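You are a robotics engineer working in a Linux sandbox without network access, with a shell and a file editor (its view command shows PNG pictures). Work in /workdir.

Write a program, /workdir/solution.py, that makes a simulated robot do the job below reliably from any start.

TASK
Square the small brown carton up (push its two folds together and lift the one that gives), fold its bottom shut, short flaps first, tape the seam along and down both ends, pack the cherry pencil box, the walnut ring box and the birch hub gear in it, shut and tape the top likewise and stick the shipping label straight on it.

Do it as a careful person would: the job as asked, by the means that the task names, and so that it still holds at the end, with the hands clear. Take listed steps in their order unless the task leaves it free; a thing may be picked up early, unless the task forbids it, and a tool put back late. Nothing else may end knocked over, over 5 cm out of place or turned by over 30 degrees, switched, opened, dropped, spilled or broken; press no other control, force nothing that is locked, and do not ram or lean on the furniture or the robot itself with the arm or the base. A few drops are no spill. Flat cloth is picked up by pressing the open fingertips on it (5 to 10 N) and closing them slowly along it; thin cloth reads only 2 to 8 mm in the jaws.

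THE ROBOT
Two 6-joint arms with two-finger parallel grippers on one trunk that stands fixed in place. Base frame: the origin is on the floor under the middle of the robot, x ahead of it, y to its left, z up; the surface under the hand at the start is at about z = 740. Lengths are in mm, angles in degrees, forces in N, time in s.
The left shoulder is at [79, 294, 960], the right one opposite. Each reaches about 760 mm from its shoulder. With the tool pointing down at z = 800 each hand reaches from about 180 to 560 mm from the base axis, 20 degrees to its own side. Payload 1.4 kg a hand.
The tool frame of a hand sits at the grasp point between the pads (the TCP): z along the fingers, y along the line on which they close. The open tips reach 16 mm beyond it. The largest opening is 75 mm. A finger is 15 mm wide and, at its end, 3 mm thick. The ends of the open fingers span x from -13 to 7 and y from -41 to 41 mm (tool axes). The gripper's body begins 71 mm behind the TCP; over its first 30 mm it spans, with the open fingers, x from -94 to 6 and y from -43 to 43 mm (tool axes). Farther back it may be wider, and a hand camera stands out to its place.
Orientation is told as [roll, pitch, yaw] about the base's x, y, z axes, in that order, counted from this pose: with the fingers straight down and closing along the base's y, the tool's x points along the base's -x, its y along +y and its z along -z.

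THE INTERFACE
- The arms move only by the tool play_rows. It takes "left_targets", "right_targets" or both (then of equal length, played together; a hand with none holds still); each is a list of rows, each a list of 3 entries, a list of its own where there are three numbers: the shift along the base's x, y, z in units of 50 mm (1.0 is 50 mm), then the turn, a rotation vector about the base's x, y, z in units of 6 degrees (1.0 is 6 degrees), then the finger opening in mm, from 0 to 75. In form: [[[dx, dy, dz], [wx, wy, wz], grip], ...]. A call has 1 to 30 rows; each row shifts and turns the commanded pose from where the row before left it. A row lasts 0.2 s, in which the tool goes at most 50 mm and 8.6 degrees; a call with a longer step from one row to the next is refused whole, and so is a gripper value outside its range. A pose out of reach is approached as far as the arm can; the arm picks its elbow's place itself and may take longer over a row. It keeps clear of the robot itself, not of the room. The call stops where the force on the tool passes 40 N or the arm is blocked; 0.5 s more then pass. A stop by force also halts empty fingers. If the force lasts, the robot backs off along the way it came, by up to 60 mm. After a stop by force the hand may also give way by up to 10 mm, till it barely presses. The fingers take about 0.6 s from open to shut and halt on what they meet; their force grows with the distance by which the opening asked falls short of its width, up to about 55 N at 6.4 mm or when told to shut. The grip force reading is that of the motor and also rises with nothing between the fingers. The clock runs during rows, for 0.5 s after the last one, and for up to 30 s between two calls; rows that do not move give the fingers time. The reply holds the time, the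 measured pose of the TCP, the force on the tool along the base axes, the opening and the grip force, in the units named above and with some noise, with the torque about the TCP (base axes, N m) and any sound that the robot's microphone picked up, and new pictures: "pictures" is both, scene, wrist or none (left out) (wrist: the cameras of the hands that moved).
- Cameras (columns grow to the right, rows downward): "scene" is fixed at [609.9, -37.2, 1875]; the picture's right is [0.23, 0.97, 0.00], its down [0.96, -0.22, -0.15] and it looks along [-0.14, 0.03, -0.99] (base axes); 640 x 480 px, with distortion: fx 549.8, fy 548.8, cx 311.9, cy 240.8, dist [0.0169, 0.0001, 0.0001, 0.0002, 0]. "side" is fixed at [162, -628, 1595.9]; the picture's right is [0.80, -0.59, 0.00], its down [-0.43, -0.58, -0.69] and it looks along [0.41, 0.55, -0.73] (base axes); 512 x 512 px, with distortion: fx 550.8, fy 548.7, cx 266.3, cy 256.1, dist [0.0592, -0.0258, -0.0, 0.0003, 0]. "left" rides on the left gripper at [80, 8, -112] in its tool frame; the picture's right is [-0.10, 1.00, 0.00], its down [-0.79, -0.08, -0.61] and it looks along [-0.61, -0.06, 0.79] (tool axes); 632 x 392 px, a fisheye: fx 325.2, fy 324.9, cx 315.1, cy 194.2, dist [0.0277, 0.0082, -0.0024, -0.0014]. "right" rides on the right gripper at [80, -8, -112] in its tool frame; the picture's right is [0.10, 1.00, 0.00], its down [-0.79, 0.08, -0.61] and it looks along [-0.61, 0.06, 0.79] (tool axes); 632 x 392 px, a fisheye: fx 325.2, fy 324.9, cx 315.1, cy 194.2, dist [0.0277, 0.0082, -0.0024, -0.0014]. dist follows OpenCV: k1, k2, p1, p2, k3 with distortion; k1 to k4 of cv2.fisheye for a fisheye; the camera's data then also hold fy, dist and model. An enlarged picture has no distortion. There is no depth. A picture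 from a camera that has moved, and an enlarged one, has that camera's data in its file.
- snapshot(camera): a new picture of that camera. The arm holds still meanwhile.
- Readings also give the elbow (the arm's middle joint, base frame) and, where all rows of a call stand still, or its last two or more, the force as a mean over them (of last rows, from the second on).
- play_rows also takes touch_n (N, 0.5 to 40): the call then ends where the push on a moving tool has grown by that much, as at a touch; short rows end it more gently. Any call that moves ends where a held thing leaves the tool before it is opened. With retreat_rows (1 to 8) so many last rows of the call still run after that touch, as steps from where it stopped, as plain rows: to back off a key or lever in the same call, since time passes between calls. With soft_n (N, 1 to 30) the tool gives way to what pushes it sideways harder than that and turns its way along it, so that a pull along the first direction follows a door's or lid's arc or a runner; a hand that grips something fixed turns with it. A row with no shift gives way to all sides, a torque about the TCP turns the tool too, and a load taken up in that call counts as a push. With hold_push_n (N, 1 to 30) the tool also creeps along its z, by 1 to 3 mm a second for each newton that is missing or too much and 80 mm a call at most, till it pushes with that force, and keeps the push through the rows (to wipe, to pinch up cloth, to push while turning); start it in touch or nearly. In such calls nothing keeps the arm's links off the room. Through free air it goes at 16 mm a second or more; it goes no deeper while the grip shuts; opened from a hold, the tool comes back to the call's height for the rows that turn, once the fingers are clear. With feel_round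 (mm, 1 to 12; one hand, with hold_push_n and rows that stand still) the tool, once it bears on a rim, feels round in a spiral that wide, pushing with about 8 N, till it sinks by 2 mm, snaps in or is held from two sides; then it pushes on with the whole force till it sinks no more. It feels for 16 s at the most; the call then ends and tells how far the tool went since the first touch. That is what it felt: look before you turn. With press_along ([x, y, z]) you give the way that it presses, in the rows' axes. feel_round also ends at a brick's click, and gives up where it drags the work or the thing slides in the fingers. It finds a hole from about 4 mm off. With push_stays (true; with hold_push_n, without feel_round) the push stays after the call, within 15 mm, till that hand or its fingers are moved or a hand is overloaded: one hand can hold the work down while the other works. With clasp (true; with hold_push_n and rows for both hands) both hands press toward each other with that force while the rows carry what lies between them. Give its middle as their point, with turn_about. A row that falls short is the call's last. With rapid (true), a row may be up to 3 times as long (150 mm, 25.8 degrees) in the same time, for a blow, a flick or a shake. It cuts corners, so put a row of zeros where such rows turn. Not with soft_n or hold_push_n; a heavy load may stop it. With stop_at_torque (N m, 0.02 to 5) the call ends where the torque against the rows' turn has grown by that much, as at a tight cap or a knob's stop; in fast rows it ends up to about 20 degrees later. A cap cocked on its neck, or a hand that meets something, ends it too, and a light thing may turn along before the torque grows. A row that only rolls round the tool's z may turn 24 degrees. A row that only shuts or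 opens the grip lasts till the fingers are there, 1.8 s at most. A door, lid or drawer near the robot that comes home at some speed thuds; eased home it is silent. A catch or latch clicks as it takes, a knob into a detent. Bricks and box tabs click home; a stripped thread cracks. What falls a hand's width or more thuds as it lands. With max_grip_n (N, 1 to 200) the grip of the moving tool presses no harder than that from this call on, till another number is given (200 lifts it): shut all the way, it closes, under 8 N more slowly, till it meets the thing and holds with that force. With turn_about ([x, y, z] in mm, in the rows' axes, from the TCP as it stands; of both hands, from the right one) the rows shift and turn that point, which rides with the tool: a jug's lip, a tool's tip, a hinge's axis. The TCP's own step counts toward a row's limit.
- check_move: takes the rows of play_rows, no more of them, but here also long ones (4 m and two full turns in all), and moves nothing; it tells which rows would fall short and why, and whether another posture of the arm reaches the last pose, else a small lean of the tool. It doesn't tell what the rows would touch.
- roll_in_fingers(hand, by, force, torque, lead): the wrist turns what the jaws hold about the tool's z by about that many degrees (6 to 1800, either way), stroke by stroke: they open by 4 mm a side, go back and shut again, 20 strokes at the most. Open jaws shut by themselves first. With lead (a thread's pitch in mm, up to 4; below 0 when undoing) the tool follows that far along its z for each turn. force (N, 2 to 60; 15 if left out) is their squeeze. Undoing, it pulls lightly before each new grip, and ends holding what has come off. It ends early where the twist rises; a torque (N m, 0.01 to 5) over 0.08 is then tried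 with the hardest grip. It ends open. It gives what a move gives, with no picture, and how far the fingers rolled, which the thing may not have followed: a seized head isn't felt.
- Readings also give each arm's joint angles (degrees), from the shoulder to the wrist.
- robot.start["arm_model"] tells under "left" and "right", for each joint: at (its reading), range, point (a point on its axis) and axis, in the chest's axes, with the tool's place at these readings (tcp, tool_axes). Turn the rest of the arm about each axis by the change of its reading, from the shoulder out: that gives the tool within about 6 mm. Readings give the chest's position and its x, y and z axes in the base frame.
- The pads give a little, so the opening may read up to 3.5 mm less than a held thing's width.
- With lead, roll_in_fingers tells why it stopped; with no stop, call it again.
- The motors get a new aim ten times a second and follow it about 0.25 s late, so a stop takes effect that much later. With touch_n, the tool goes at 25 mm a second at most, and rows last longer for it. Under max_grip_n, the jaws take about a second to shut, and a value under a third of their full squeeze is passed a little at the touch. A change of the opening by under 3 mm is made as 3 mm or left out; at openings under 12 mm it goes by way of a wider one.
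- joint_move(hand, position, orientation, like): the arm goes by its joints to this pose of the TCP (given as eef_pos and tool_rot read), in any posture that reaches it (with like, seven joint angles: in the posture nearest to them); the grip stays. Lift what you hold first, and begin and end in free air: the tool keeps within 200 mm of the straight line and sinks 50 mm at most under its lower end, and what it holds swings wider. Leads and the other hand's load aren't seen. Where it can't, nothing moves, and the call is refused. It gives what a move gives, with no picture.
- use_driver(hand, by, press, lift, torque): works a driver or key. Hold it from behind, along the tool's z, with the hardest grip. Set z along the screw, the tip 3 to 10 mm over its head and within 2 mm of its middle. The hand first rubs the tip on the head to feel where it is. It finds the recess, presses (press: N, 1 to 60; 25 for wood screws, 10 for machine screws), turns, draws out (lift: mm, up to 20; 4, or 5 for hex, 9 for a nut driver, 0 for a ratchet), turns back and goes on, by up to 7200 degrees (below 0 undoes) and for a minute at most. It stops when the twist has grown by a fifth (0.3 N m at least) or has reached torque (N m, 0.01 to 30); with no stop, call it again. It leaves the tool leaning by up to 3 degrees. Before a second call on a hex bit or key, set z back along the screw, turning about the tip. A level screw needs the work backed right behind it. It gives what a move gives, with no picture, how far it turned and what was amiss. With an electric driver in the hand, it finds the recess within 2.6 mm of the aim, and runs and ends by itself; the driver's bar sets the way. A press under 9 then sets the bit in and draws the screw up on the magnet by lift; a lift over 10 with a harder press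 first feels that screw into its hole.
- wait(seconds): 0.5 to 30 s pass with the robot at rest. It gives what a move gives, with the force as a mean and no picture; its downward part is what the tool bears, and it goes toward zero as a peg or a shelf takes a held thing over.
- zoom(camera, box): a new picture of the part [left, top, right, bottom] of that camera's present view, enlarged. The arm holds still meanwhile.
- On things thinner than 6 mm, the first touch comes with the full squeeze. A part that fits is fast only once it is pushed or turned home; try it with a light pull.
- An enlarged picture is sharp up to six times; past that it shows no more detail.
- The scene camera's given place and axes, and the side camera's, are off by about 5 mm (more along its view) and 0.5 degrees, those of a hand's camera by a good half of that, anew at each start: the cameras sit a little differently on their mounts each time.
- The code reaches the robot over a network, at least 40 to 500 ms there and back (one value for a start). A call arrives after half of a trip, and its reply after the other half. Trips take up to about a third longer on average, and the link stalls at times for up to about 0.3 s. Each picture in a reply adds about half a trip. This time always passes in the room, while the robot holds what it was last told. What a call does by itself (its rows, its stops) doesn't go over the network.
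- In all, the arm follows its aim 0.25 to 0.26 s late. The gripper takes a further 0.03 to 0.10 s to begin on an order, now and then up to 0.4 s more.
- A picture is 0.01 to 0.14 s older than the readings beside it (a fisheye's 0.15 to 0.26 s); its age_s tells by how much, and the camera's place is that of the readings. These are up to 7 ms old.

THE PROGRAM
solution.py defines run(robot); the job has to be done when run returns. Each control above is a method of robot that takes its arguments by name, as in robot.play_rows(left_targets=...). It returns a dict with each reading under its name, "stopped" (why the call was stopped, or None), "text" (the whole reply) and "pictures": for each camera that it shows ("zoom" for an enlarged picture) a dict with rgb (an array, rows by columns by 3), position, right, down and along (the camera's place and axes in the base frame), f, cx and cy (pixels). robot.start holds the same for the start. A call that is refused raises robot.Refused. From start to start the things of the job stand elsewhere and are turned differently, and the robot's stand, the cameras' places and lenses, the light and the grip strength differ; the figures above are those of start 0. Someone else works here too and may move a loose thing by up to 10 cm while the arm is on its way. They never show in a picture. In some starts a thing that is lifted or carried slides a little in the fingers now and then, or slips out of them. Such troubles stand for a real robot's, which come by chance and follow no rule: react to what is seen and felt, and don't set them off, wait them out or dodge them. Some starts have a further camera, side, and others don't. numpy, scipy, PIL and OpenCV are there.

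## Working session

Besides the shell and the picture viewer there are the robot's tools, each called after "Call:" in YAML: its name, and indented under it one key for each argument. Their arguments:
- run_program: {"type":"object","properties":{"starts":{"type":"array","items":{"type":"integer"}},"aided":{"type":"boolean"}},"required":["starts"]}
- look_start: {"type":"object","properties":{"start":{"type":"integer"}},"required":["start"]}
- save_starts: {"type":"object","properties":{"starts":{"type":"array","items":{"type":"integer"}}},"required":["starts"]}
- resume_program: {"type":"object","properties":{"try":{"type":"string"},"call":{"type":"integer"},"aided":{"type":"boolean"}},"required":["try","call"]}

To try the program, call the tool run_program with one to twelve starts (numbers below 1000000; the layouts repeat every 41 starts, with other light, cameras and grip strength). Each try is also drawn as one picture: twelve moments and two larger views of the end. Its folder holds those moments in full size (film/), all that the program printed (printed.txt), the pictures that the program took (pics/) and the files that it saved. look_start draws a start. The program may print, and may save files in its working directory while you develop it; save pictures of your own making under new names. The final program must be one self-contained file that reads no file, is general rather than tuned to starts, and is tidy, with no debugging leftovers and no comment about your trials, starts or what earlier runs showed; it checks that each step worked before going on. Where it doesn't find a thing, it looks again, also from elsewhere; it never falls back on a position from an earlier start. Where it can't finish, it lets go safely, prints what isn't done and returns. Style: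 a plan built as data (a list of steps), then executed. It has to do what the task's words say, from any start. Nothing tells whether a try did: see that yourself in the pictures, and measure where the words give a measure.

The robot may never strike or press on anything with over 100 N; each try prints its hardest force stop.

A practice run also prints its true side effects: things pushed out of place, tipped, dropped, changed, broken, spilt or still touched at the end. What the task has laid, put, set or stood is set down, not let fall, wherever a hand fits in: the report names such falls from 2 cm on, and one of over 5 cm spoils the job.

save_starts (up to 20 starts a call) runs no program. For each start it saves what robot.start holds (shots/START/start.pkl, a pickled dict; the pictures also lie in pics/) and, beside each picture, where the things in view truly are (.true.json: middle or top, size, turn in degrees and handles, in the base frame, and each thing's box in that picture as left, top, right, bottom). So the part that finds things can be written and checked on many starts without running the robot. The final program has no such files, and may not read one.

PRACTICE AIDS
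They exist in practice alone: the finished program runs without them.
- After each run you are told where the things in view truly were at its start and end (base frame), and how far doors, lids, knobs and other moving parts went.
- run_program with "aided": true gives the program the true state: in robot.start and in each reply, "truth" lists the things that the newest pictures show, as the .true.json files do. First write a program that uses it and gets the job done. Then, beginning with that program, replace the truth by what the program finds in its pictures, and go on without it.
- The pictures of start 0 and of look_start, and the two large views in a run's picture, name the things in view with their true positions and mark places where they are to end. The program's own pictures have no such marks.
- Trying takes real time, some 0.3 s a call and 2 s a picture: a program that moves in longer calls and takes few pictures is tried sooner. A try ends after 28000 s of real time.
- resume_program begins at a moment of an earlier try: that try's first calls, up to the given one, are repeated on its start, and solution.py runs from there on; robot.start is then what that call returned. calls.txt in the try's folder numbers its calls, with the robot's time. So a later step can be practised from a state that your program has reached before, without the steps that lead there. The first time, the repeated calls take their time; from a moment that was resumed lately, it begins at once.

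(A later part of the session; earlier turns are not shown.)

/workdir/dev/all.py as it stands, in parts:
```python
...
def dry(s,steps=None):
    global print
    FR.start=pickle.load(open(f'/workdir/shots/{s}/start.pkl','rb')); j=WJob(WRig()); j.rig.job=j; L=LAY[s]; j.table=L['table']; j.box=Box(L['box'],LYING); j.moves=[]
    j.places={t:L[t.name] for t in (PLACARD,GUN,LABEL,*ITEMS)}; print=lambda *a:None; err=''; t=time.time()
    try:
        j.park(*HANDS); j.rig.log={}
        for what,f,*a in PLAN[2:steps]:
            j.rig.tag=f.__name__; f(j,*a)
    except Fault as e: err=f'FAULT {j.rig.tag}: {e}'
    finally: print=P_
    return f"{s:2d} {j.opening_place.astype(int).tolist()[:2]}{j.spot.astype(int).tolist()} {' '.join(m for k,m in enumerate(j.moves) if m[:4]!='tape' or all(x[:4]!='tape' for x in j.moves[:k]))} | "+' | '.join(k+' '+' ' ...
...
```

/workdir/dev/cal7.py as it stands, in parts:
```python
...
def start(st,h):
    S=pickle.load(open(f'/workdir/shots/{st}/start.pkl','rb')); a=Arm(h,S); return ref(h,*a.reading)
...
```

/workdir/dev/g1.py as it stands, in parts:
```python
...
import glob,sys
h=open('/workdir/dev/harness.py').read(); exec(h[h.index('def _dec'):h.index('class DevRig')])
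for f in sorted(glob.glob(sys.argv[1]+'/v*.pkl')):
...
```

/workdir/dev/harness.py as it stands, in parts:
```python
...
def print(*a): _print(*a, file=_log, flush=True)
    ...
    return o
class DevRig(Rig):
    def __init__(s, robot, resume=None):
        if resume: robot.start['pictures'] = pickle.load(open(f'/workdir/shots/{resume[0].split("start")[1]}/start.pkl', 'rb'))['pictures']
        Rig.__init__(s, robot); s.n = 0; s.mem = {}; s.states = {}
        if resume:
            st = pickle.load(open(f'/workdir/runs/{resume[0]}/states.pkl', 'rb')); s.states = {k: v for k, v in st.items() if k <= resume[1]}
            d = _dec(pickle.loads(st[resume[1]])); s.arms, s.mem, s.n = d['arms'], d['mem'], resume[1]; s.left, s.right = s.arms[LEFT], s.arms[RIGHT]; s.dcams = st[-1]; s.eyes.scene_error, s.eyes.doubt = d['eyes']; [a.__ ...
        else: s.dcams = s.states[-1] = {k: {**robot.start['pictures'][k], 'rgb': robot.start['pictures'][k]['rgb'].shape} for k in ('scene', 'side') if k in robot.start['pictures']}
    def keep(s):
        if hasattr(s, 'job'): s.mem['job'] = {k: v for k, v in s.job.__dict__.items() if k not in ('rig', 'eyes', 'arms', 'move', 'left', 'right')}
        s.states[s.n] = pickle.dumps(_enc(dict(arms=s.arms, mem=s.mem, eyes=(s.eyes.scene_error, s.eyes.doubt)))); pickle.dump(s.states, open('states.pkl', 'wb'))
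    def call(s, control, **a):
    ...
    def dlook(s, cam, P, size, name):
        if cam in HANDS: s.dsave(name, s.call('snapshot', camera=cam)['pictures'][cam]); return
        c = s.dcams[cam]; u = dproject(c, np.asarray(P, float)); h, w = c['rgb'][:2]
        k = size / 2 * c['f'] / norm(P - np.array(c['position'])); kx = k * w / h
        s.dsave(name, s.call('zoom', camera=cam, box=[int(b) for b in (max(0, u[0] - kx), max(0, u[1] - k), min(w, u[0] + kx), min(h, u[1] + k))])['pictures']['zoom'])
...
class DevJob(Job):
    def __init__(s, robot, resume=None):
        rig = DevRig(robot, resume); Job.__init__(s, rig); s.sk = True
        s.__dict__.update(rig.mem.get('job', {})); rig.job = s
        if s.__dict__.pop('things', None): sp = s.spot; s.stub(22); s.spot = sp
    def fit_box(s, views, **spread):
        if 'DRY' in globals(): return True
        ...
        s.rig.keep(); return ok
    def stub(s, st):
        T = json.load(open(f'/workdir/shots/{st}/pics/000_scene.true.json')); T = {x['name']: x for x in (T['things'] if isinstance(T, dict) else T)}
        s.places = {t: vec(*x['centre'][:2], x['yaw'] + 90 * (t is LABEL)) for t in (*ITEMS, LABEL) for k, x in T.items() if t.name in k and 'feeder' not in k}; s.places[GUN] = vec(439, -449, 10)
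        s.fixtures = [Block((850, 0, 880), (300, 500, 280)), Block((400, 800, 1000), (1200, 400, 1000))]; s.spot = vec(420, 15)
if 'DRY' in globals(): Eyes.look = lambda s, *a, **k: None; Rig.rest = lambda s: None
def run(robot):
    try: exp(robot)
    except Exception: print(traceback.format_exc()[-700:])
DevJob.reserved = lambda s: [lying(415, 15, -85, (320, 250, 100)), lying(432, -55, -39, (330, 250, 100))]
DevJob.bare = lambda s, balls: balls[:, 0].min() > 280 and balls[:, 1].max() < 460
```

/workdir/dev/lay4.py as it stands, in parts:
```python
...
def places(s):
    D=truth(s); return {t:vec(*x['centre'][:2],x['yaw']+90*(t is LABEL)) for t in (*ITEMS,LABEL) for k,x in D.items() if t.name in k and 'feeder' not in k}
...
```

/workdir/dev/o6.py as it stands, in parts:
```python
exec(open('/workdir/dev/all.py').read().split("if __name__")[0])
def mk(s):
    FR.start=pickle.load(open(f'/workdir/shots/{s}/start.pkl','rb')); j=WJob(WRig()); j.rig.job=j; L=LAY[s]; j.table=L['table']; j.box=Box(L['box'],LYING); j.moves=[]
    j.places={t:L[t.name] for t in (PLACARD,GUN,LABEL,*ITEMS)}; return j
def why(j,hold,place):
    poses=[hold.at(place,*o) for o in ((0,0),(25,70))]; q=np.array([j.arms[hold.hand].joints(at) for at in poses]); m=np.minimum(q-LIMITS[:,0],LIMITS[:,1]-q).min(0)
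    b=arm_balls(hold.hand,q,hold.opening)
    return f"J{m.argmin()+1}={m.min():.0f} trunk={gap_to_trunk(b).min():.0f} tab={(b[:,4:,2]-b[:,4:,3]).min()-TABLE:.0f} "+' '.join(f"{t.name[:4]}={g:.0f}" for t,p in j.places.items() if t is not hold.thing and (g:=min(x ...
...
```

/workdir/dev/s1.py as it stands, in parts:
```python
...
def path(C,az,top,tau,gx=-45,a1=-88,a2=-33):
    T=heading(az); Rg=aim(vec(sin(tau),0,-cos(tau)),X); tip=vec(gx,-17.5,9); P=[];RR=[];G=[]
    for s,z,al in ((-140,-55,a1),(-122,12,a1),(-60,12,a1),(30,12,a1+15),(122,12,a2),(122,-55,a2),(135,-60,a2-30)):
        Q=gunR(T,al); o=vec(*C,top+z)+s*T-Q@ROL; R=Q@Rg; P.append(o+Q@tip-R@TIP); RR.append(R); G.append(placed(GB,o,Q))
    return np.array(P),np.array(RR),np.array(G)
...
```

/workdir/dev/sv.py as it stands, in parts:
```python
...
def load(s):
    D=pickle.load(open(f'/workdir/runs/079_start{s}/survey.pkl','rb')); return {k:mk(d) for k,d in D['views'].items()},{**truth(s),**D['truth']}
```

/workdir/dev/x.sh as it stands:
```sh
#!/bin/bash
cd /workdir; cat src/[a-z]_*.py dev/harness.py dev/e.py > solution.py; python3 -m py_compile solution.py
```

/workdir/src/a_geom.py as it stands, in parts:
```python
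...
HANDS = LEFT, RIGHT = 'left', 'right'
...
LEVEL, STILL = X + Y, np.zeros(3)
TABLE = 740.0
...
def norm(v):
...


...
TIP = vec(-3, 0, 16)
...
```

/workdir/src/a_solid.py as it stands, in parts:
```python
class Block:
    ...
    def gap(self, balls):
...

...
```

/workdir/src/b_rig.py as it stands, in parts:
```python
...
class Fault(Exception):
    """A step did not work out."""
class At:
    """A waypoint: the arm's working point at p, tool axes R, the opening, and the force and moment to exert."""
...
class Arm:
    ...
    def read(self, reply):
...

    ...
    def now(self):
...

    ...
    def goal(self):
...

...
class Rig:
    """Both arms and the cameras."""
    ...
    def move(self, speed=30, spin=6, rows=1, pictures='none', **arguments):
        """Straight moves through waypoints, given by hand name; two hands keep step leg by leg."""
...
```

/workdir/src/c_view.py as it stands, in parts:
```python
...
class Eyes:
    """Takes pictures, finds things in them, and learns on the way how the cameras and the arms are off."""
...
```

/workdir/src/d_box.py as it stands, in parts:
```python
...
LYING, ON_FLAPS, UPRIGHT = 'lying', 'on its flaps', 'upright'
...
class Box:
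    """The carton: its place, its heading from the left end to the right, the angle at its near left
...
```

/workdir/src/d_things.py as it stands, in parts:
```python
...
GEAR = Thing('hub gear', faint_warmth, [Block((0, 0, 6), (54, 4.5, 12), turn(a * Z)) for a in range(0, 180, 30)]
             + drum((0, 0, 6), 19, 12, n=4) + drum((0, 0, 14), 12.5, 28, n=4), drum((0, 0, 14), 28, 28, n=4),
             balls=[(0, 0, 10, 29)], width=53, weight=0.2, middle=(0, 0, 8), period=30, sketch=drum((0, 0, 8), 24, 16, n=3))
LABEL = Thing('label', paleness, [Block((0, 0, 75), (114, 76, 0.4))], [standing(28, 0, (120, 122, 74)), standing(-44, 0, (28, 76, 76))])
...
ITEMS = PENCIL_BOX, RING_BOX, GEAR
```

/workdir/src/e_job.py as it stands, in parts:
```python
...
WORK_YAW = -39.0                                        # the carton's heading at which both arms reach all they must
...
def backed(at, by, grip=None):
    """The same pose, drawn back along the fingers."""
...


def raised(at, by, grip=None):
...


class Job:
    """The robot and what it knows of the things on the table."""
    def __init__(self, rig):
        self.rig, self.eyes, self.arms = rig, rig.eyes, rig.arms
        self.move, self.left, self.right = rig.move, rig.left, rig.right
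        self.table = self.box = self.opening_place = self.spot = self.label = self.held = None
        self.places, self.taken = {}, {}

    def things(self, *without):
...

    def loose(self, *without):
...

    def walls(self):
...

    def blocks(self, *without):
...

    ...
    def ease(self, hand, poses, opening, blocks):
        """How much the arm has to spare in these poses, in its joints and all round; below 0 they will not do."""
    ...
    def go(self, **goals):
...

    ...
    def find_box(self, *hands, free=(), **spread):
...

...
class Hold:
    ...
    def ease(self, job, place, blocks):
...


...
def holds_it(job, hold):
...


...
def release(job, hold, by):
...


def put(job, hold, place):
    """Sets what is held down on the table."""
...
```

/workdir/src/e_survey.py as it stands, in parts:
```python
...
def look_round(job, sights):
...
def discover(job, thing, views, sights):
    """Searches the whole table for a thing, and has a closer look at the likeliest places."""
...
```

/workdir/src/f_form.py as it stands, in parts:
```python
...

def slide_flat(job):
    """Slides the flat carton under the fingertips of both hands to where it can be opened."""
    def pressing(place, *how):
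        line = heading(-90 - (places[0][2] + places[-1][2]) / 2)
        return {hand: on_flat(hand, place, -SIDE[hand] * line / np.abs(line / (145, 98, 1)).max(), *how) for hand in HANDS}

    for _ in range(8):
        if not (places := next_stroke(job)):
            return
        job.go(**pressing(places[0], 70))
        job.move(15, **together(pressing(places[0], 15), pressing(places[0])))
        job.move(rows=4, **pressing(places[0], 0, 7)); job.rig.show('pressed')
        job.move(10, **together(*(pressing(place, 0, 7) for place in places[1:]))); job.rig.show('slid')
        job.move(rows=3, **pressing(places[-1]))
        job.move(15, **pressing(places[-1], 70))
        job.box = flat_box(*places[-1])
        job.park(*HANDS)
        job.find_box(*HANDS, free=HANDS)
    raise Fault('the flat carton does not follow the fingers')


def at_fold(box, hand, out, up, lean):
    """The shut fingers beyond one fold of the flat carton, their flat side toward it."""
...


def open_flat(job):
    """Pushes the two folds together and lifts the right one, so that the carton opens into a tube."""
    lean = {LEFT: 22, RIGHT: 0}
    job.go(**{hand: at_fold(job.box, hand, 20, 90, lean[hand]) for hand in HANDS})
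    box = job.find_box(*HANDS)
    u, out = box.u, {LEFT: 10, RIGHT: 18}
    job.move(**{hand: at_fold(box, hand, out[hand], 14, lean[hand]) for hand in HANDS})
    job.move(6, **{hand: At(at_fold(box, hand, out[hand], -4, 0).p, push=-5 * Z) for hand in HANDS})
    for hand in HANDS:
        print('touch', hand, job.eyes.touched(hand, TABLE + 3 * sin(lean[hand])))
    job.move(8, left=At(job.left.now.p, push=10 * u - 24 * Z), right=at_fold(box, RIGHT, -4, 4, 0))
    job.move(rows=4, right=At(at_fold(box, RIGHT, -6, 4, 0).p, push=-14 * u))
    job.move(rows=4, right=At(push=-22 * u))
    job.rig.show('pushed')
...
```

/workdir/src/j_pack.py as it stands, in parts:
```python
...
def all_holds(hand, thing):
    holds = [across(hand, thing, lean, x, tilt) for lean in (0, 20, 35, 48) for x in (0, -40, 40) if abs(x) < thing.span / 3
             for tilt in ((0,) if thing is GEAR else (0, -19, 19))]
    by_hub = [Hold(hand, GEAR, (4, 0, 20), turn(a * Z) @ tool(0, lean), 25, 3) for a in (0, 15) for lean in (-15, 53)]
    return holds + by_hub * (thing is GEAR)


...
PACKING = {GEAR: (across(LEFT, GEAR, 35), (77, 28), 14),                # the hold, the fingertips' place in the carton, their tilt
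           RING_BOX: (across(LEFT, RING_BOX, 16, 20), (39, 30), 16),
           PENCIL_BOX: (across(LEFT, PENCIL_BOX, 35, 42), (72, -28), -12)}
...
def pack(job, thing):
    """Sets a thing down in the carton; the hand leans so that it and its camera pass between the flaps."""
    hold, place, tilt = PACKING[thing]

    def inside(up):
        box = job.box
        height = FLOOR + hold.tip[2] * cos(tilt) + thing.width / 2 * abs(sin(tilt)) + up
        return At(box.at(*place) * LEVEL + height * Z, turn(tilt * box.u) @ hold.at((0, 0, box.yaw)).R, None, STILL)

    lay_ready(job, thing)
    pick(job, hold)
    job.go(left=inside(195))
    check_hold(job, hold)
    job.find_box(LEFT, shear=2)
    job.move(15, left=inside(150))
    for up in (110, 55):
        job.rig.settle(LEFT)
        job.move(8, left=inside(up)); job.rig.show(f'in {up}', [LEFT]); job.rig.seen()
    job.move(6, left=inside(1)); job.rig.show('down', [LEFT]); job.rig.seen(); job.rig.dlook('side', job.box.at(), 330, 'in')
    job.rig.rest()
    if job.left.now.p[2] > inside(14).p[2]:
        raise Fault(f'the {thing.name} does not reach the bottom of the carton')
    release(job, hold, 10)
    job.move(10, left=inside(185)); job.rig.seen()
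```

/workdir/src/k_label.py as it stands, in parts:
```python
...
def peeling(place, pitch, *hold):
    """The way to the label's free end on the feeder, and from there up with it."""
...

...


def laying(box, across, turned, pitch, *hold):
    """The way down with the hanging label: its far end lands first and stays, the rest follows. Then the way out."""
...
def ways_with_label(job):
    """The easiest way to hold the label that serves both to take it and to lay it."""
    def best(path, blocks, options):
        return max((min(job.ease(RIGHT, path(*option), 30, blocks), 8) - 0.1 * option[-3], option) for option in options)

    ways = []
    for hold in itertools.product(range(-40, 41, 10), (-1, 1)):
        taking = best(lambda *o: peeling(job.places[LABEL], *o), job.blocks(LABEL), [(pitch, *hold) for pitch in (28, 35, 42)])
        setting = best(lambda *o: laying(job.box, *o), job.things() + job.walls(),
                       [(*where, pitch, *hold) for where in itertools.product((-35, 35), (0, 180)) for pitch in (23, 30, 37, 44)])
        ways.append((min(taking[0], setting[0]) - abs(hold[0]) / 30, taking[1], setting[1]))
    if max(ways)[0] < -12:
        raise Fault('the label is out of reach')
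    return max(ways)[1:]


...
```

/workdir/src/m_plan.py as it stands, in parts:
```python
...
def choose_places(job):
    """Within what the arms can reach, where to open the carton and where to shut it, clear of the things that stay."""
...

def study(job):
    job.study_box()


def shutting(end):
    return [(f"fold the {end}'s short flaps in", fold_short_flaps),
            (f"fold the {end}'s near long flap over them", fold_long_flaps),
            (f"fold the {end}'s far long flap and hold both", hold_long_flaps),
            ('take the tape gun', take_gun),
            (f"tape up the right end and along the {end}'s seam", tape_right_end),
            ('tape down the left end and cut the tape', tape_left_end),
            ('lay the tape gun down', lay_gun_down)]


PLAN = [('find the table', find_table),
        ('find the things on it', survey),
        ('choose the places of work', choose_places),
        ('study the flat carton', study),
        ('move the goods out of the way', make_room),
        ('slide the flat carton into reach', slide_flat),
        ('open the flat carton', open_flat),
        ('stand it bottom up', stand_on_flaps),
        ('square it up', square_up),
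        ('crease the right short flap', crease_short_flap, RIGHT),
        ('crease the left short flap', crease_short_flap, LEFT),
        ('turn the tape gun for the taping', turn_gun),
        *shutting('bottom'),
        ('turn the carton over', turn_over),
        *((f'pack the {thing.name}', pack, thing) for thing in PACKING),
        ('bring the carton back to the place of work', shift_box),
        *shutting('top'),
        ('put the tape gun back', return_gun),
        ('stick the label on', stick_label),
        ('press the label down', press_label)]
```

```bash
cd /workdir; cat > dev/o7.py <<'E'
exec(open('/workdir/dev/o6.py').read().split("if __name__=='__main__':\n  for s in")[0])
j=mk(35)
for h in all_holds(RIGHT,GEAR)[-4:]: print([why(j,h,j.places[GEAR]+a*Z) for a in (150,180)])
for s in (39,37,6,35,13,25,1):
    j=mk(s); choose_places(j); j.box=Box((*j.spot,WORK_YAW,90,90,90,90,90),UPRIGHT); [j.places.pop(t) for t in ITEMS]
    print(s,j.places[LABEL])
    for side in (-1,1):
        r=[]
        for sw in range(-40,41,10):
            a=max(j.ease(RIGHT,peeling(j.places[LABEL],p,sw,side),30,j.blocks(LABEL)) for p in (28,35,42))
            b=max(j.ease(RIGHT,laying(j.box,*w,p,sw,side),30,j.things()+j.walls()) for w in itertools.product((-35,35),(0,180)) for p in (23,30,37,44))
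            r.append(f'{sw}:{a:.0f}/{b:.0f}')
        print('  ',side,' '.join(r))
E
python3 dev/o7.py
```

```text
['J3=-147 trunk=-53 tab=179 ', 'J3=-150 trunk=-61 tab=166 ']
['J3=18 trunk=77 tab=12 ', 'J3=26 trunk=76 tab=12 ']
['J3=-151 trunk=-62 tab=165 ', 'J3=-146 trunk=-55 tab=183 ']
['J3=28 trunk=76 tab=12 ', 'J3=13 trunk=77 tab=12 ']
39 [ 772. -398.  -17.]
   -1 -40:-64/-39 -30:-50/-26 -20:-40/-26 -10:-31/-28 0:-24/-2 10:-20/18 20:-17/31 30:-17/34 40:-18/37
   1 -40:-40/13 -30:-30/-12 -20:-24/-40 -10:-20/-32 0:-18/-48 10:-18/-68 20:-20/-63 30:-25/-39 40:-31/-22
37 [ 741. -390.   39.]
   -1 -40:-10/-39 -30:-12/-26 -20:-15/-26 -10:-20/-28 0:-30/-2 10:-43/18 20:-59/31 30:-90/34 40:-104/37
   1 -40:32/13 -30:14/-12 -20:-21/-40 -10:-35/-32 0:-52/-48 10:-71/-68 20:-93/-63 30:-116/-39 40:-140/-22
6 [ 740. -427.    1.]
   -1 -40:-17/-39 -30:5/-26 -20:14/-26 -10:14/-28 0:12/-2 10:8/18 20:-15/31 30:-23/34 40:-34/37
   1 -40:19/13 -30:20/-12 -20:18/-40 -10:10/-32 0:-16/-48 10:-23/-68 20:-32/-63 30:-44/-39 40:-58/-22
35 [ 695. -389.   -6.]
   -1 -40:2/-39 -30:22/-26 -20:24/-26 -10:22/-28 0:20/-2 10:17/18 20:13/31 30:8/34 40:0/37
   1 -40:7/13 -30:13/-12 -20:17/-40 -10:21/-32 0:24/-48 10:25/-68 20:8/-63 30:-14/-39 40:-19/-22
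13 [  51. -570.  -20.]
   -1 -40:-54/-39 -30:-67/-26 -20:-65/-26 -10:-57/-28 0:-49/-2 10:-42/18 20:-38/31 30:-35/34 40:-34/37
   1 -40:-8/13 -30:-4/-12 -20:-0/-40 -10:3/-32 0:7/-48 10:-0/-68 20:-11/-63 30:-22/-39 40:-34/-22
25 [ 578. -269.  -26.]
   -1 -40:-39/-40 -30:-3/-21 -20:-4/-25 -10:-7/-24 0:-4/-3 10:7/15 20:17/31 30:24/32 40:23/34
   1 -40:-64/22 -30:-48/-2 -20:-34/-25 -10:-22/-30 0:-11/-39 10:-3/-60 20:1/-64 30:1/-47 40:-19/-27
1 [ 529. -356.   20.]
   -1 -40:9/-37 -30:6/-20 -20:4/-26 -10:-1/-22 0:-10/-2 10:-22/16 20:-34/31 30:-47/32 40:-64/35
   1 -40:12/21 -30:15/-3 -20:20/-25 -10:27/-29 0:36/-40 10:26/-61 20:13/-63 30:-2/-47 40:-11/-27
```

```bash
cd /workdir; python3 - <<'E'
def sub(f,a,b,n=1):
    s=open('src/'+f).read(); assert a in s,(f,a); open('src/'+f,'w').write(s.replace(a,b) if n==0 else s.replace(a,b,n))
sub('j_pack.py',"for lean in (-15, 53)]","for lean in (-15, 52)]")
sub('k_label.py',"8) - 0.1 * option[-3], option)","8) - 0.1 * abs(option[-3] - 26), option)")
sub('k_label.py',"for pitch in (28, 35, 42)])","for pitch in (7, 14, 21, 28, 35, 42)])")
s=open('src/m_plan.py').read(); a=s.index('def study(job)')
s=s[:a]+'''def shutting(end):
    return [Step(f"fold the {end}'s short flaps in", fold_short_flaps, tries=1),
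            Step(f"fold the {end}'s near long flap over them", fold_long_flaps, tries=1),
            Step(f"fold the {end}'s far long flap and hold both", hold_long_flaps, tries=1),
            Step('take the tape gun', take_gun, tries=1),
            Step(f"tape up the right end and along the {end}'s seam", tape_right_end, tries=1),
            Step('tape down the left end and cut the tape', tape_left_end, tries=1),
            Step('lay the tape gun down', lay_gun_down, tries=1)]


class Step:
    def __init__(self, text, action, *arguments, tries=3):
        self.text, self.action, self.arguments, self.tries = text, action, arguments, tries


PLAN = [Step('find the table', find_table),
        Step('find the things on it', survey),
        Step('choose the places of work', choose_places),
        Step('study the flat carton', Job.study_box),
        Step('move the goods out of the way', make_room),
        Step('slide the flat carton into reach', slide_flat),
        Step('open the flat carton', open_flat),
        Step('stand it bottom up', stand_on_flaps),
        Step('square it up', square_up),
        Step('crease the right short flap', crease_short_flap, RIGHT),
        Step('crease the left short flap', crease_short_flap, LEFT),
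        Step('turn the tape gun for the taping', turn_gun),
        *shutting('bottom'),
        Step('turn the carton over', turn_over, tries=1),
        *(Step(f'pack the {thing.name}', pack, thing) for thing in PACKING),
        Step('bring the carton back to the place of work', shift_box),
        *shutting('top'),
        Step('put the tape gun back', return_gun),
        Step('stick the label on', stick_label),
        Step('press the label down', press_label)]


def back_off(job, hand):
    arm = job.arms[hand]
    job.move(rows=3, **{hand: At(arm.now.p, push=STILL)})
    if job.held and job.held.hand == hand and holds_it(job, job.held):
        job.move(10, **{hand: raised(arm.goal, np.clip(TABLE + 200 - arm.goal.p[2], 20, 190))})
        put(job, job.held, job.taken[job.held.thing][-1])
    arm.point, arm.load, arm.cargo = TIP, None, None
    if job.rig.gap(hand, arm.q, arm.grip, job.loose()) < 30:
        job.move(rows=3, **{hand: At(grip=min(75, arm.width + 25 * (arm.width > 1.2)))})
        job.move(15, **{hand: backed(arm.goal, 60)})


def let_go_of_all(job):
    """Frees and parks both hands, as far as that can be done."""
    for action in (back_off, Job.park):
        for hand in (RIGHT, LEFT):
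            try:
                action(job, hand)
            except Fault as fault:
                print(f'The {hand} hand is not clear: {fault}.')
    job.held = None


def look_again(job):
    for thing in job.taken:
        if thing not in job.places and thing not in job.packed:
            discover(job, thing, look_round(job, {}), {})
    if job.box:
        job.find_box(free=HANDS, shear=5)


def carry_out(job, step):
    for attempt in range(step.tries):
        try:
            if attempt:
                look_again(job)
            step.action(job, *step.arguments)
            return True
        except Fault as fault:
            print(f'Could not {step.text}: {fault}.')
            let_go_of_all(job)
    return False


def run(robot):
    job = Job(Rig(robot))
    for done, step in enumerate(PLAN):
        if not carry_out(job, step):
            print('Not done: ' + '; '.join(step.text for step in PLAN[done:]) + '.')
            return
    print('The carton is packed, taped and labelled.')
'''
open('src/m_plan.py','w').write(s)
sub('e_job.py',"self.places, self.taken = {}, {}","self.places, self.taken, self.packed = {}, {}, []")
sub('j_pack.py',"    release(job, hold, 10)\n","    release(job, hold, 10)\n    job.packed.append(thing)\n")
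s=open('dev/all.py').read()
s=s.replace("for what,f,*a in PLAN[2:steps]:\n            j.rig.tag=f.__name__; f(j,*a)","for st in PLAN[2:steps]:\n            j.rig.tag=st.action.__name__; st.action(j,*st.arguments)")
open('dev/all.py','w').write(s)
s=open('dev/harness.py').read()
a=s.index('    def stub(s, st):'); b=s.index("if 'DRY' in globals(): Eyes.look")
s=s[:a]+s[b:]
s=s[:s.index('DevJob.reserved')]
s=s.replace("        if s.__dict__.pop('things', None): sp = s.spot; s.stub(22); s.spot = sp\n","")
s=s.replace("traceback.format_exc()[-700:]","traceback.format_exc()[-1200:]")
s+='''def drive(robot, resume=None, first=None, last=None, verbose=True):
    j = DevJob(robot, resume); j.rig.verbose = verbose; j.sk = False
    if first is None: first = getattr(j, 'step', 0)
    for k, step in list(enumerate(PLAN))[first:last]:
        j.step = k; j.rig.keep(); print(f'== [{j.rig.n}] {k} {step.text} t={j.rig.reply.get("clock")}')
        if not carry_out(j, step): print('== GAVE UP'); break
    else: j.step = k + 1; j.rig.keep(); print(f'== [{j.rig.n}] END t={j.rig.reply.get("clock")}')
    return j
'''
# keep state files small: append instead of rewriting
s=s.replace("; pickle.dump(s.states, open('states.pkl', 'wb'))","\n        with open('states.log', 'ab') as f: pickle.dump({k: v for k, v in s.states.items() if k == s.n or k not in s.written}, f); s.written = set(s.states)")
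s=s.replace("s.mem = {}; s.states = {}","s.mem = {}; s.states = {}; s.written = set()")
s=s.replace("st = pickle.load(open(f'/workdir/runs/{resume[0]}/states.pkl', 'rb'));","st = load_states(resume[0]);")
s=s.replace("class DevRig(Rig):","""def load_states(run):
    import os
    if os.path.exists(f'/workdir/runs/{run}/states.pkl'): return pickle.load(open(f'/workdir/runs/{run}/states.pkl', 'rb'))
    st = {}
    with open(f'/workdir/runs/{run}/states.log', 'rb') as f:
        while f.peek(1): st.update(pickle.load(f))
    return st
class DevRig(Rig):""")
s=s.replace("""pickle.load(open(f'/workdir/shots/{resume[0].split("start")[1]}/start.pkl', 'rb'))['pictures']""","load_states(resume[0]).get(-2) or pickle.load(open(f'/workdir/shots/{resume[0].split(\"start\")[1]}/start.pkl', 'rb'))['pictures']")
s=s.replace("        else: s.dcams = s.states[-1] =","        else: s.states[-2] = {'scene': robot.start['pictures']['scene']}; s.dcams = s.states[-1] =")
s=s.replace("        c = s.dcams[cam]; u =","        if cam not in s.dcams: cam = 'scene'\n        c = s.dcams[cam]; u =")
open('dev/harness.py','w').write(s)
E
df -h /workdir | tail -1; du -sh runs runs/080* runs/075*; ls runs/080_start22 | head -30; python3 dev/all.py 35 39 22 | cut -c1-250
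```

```text
/dev/vda        252G  4.8G   77G   6% /
3.1G	runs
calls.txt
f043.pkl
film
film.png
log.txt
pics
printed.txt
solution.py
states.pkl
t023.pkl
t024.pkl
t025.pkl
t026.pkl
t027.pkl
t028.pkl
35 [435, -100][432, -55] pencL[380,320,-60] hubR[500,240,60] tapeR[545,-561,34] |  
39 [435, -100][432, -55] pencL[420,320,0] ringL[420,420,0] hubL[480,220,0] tapeR[517,-599,28] |  
22 [435, -20][432, -55] ringL[400,280,0] tapeR[435,-466,32] |  
```

```bash
cd /workdir; python3 - <<'E'
def sub(f,a,b,n=1):
    s=open('src/'+f).read(); assert a in s,(f,a); open('src/'+f,'w').write(s.replace(a,b) if n==0 else s.replace(a,b,n))
sub('f_form.py','''    job.go(**{hand: at_fold(job.box, hand, 20, 90, lean[hand]) for hand in HANDS})
    box = job.find_box(*HANDS)
''','''    slide_flat(job)
    job.go(**{hand: at_fold(job.box, hand, 20, 90, lean[hand]) for hand in HANDS})
    box = job.find_box(*HANDS)
    job.move(**{hand: at_fold(box, hand, 20, 35, lean[hand]) for hand in HANDS})
    if norm(job.find_box(*HANDS).middle - box.middle) > 20:
        raise Fault('the carton has been moved')
    box = job.box
''')
sub('m_plan.py',"        Step('slide the flat carton into reach', slide_flat),\n","")
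E
cat > dev/e.py <<'E'
def exp(robot):
    drive(robot)
E
dev/x.sh
```

```text
(no output)
```

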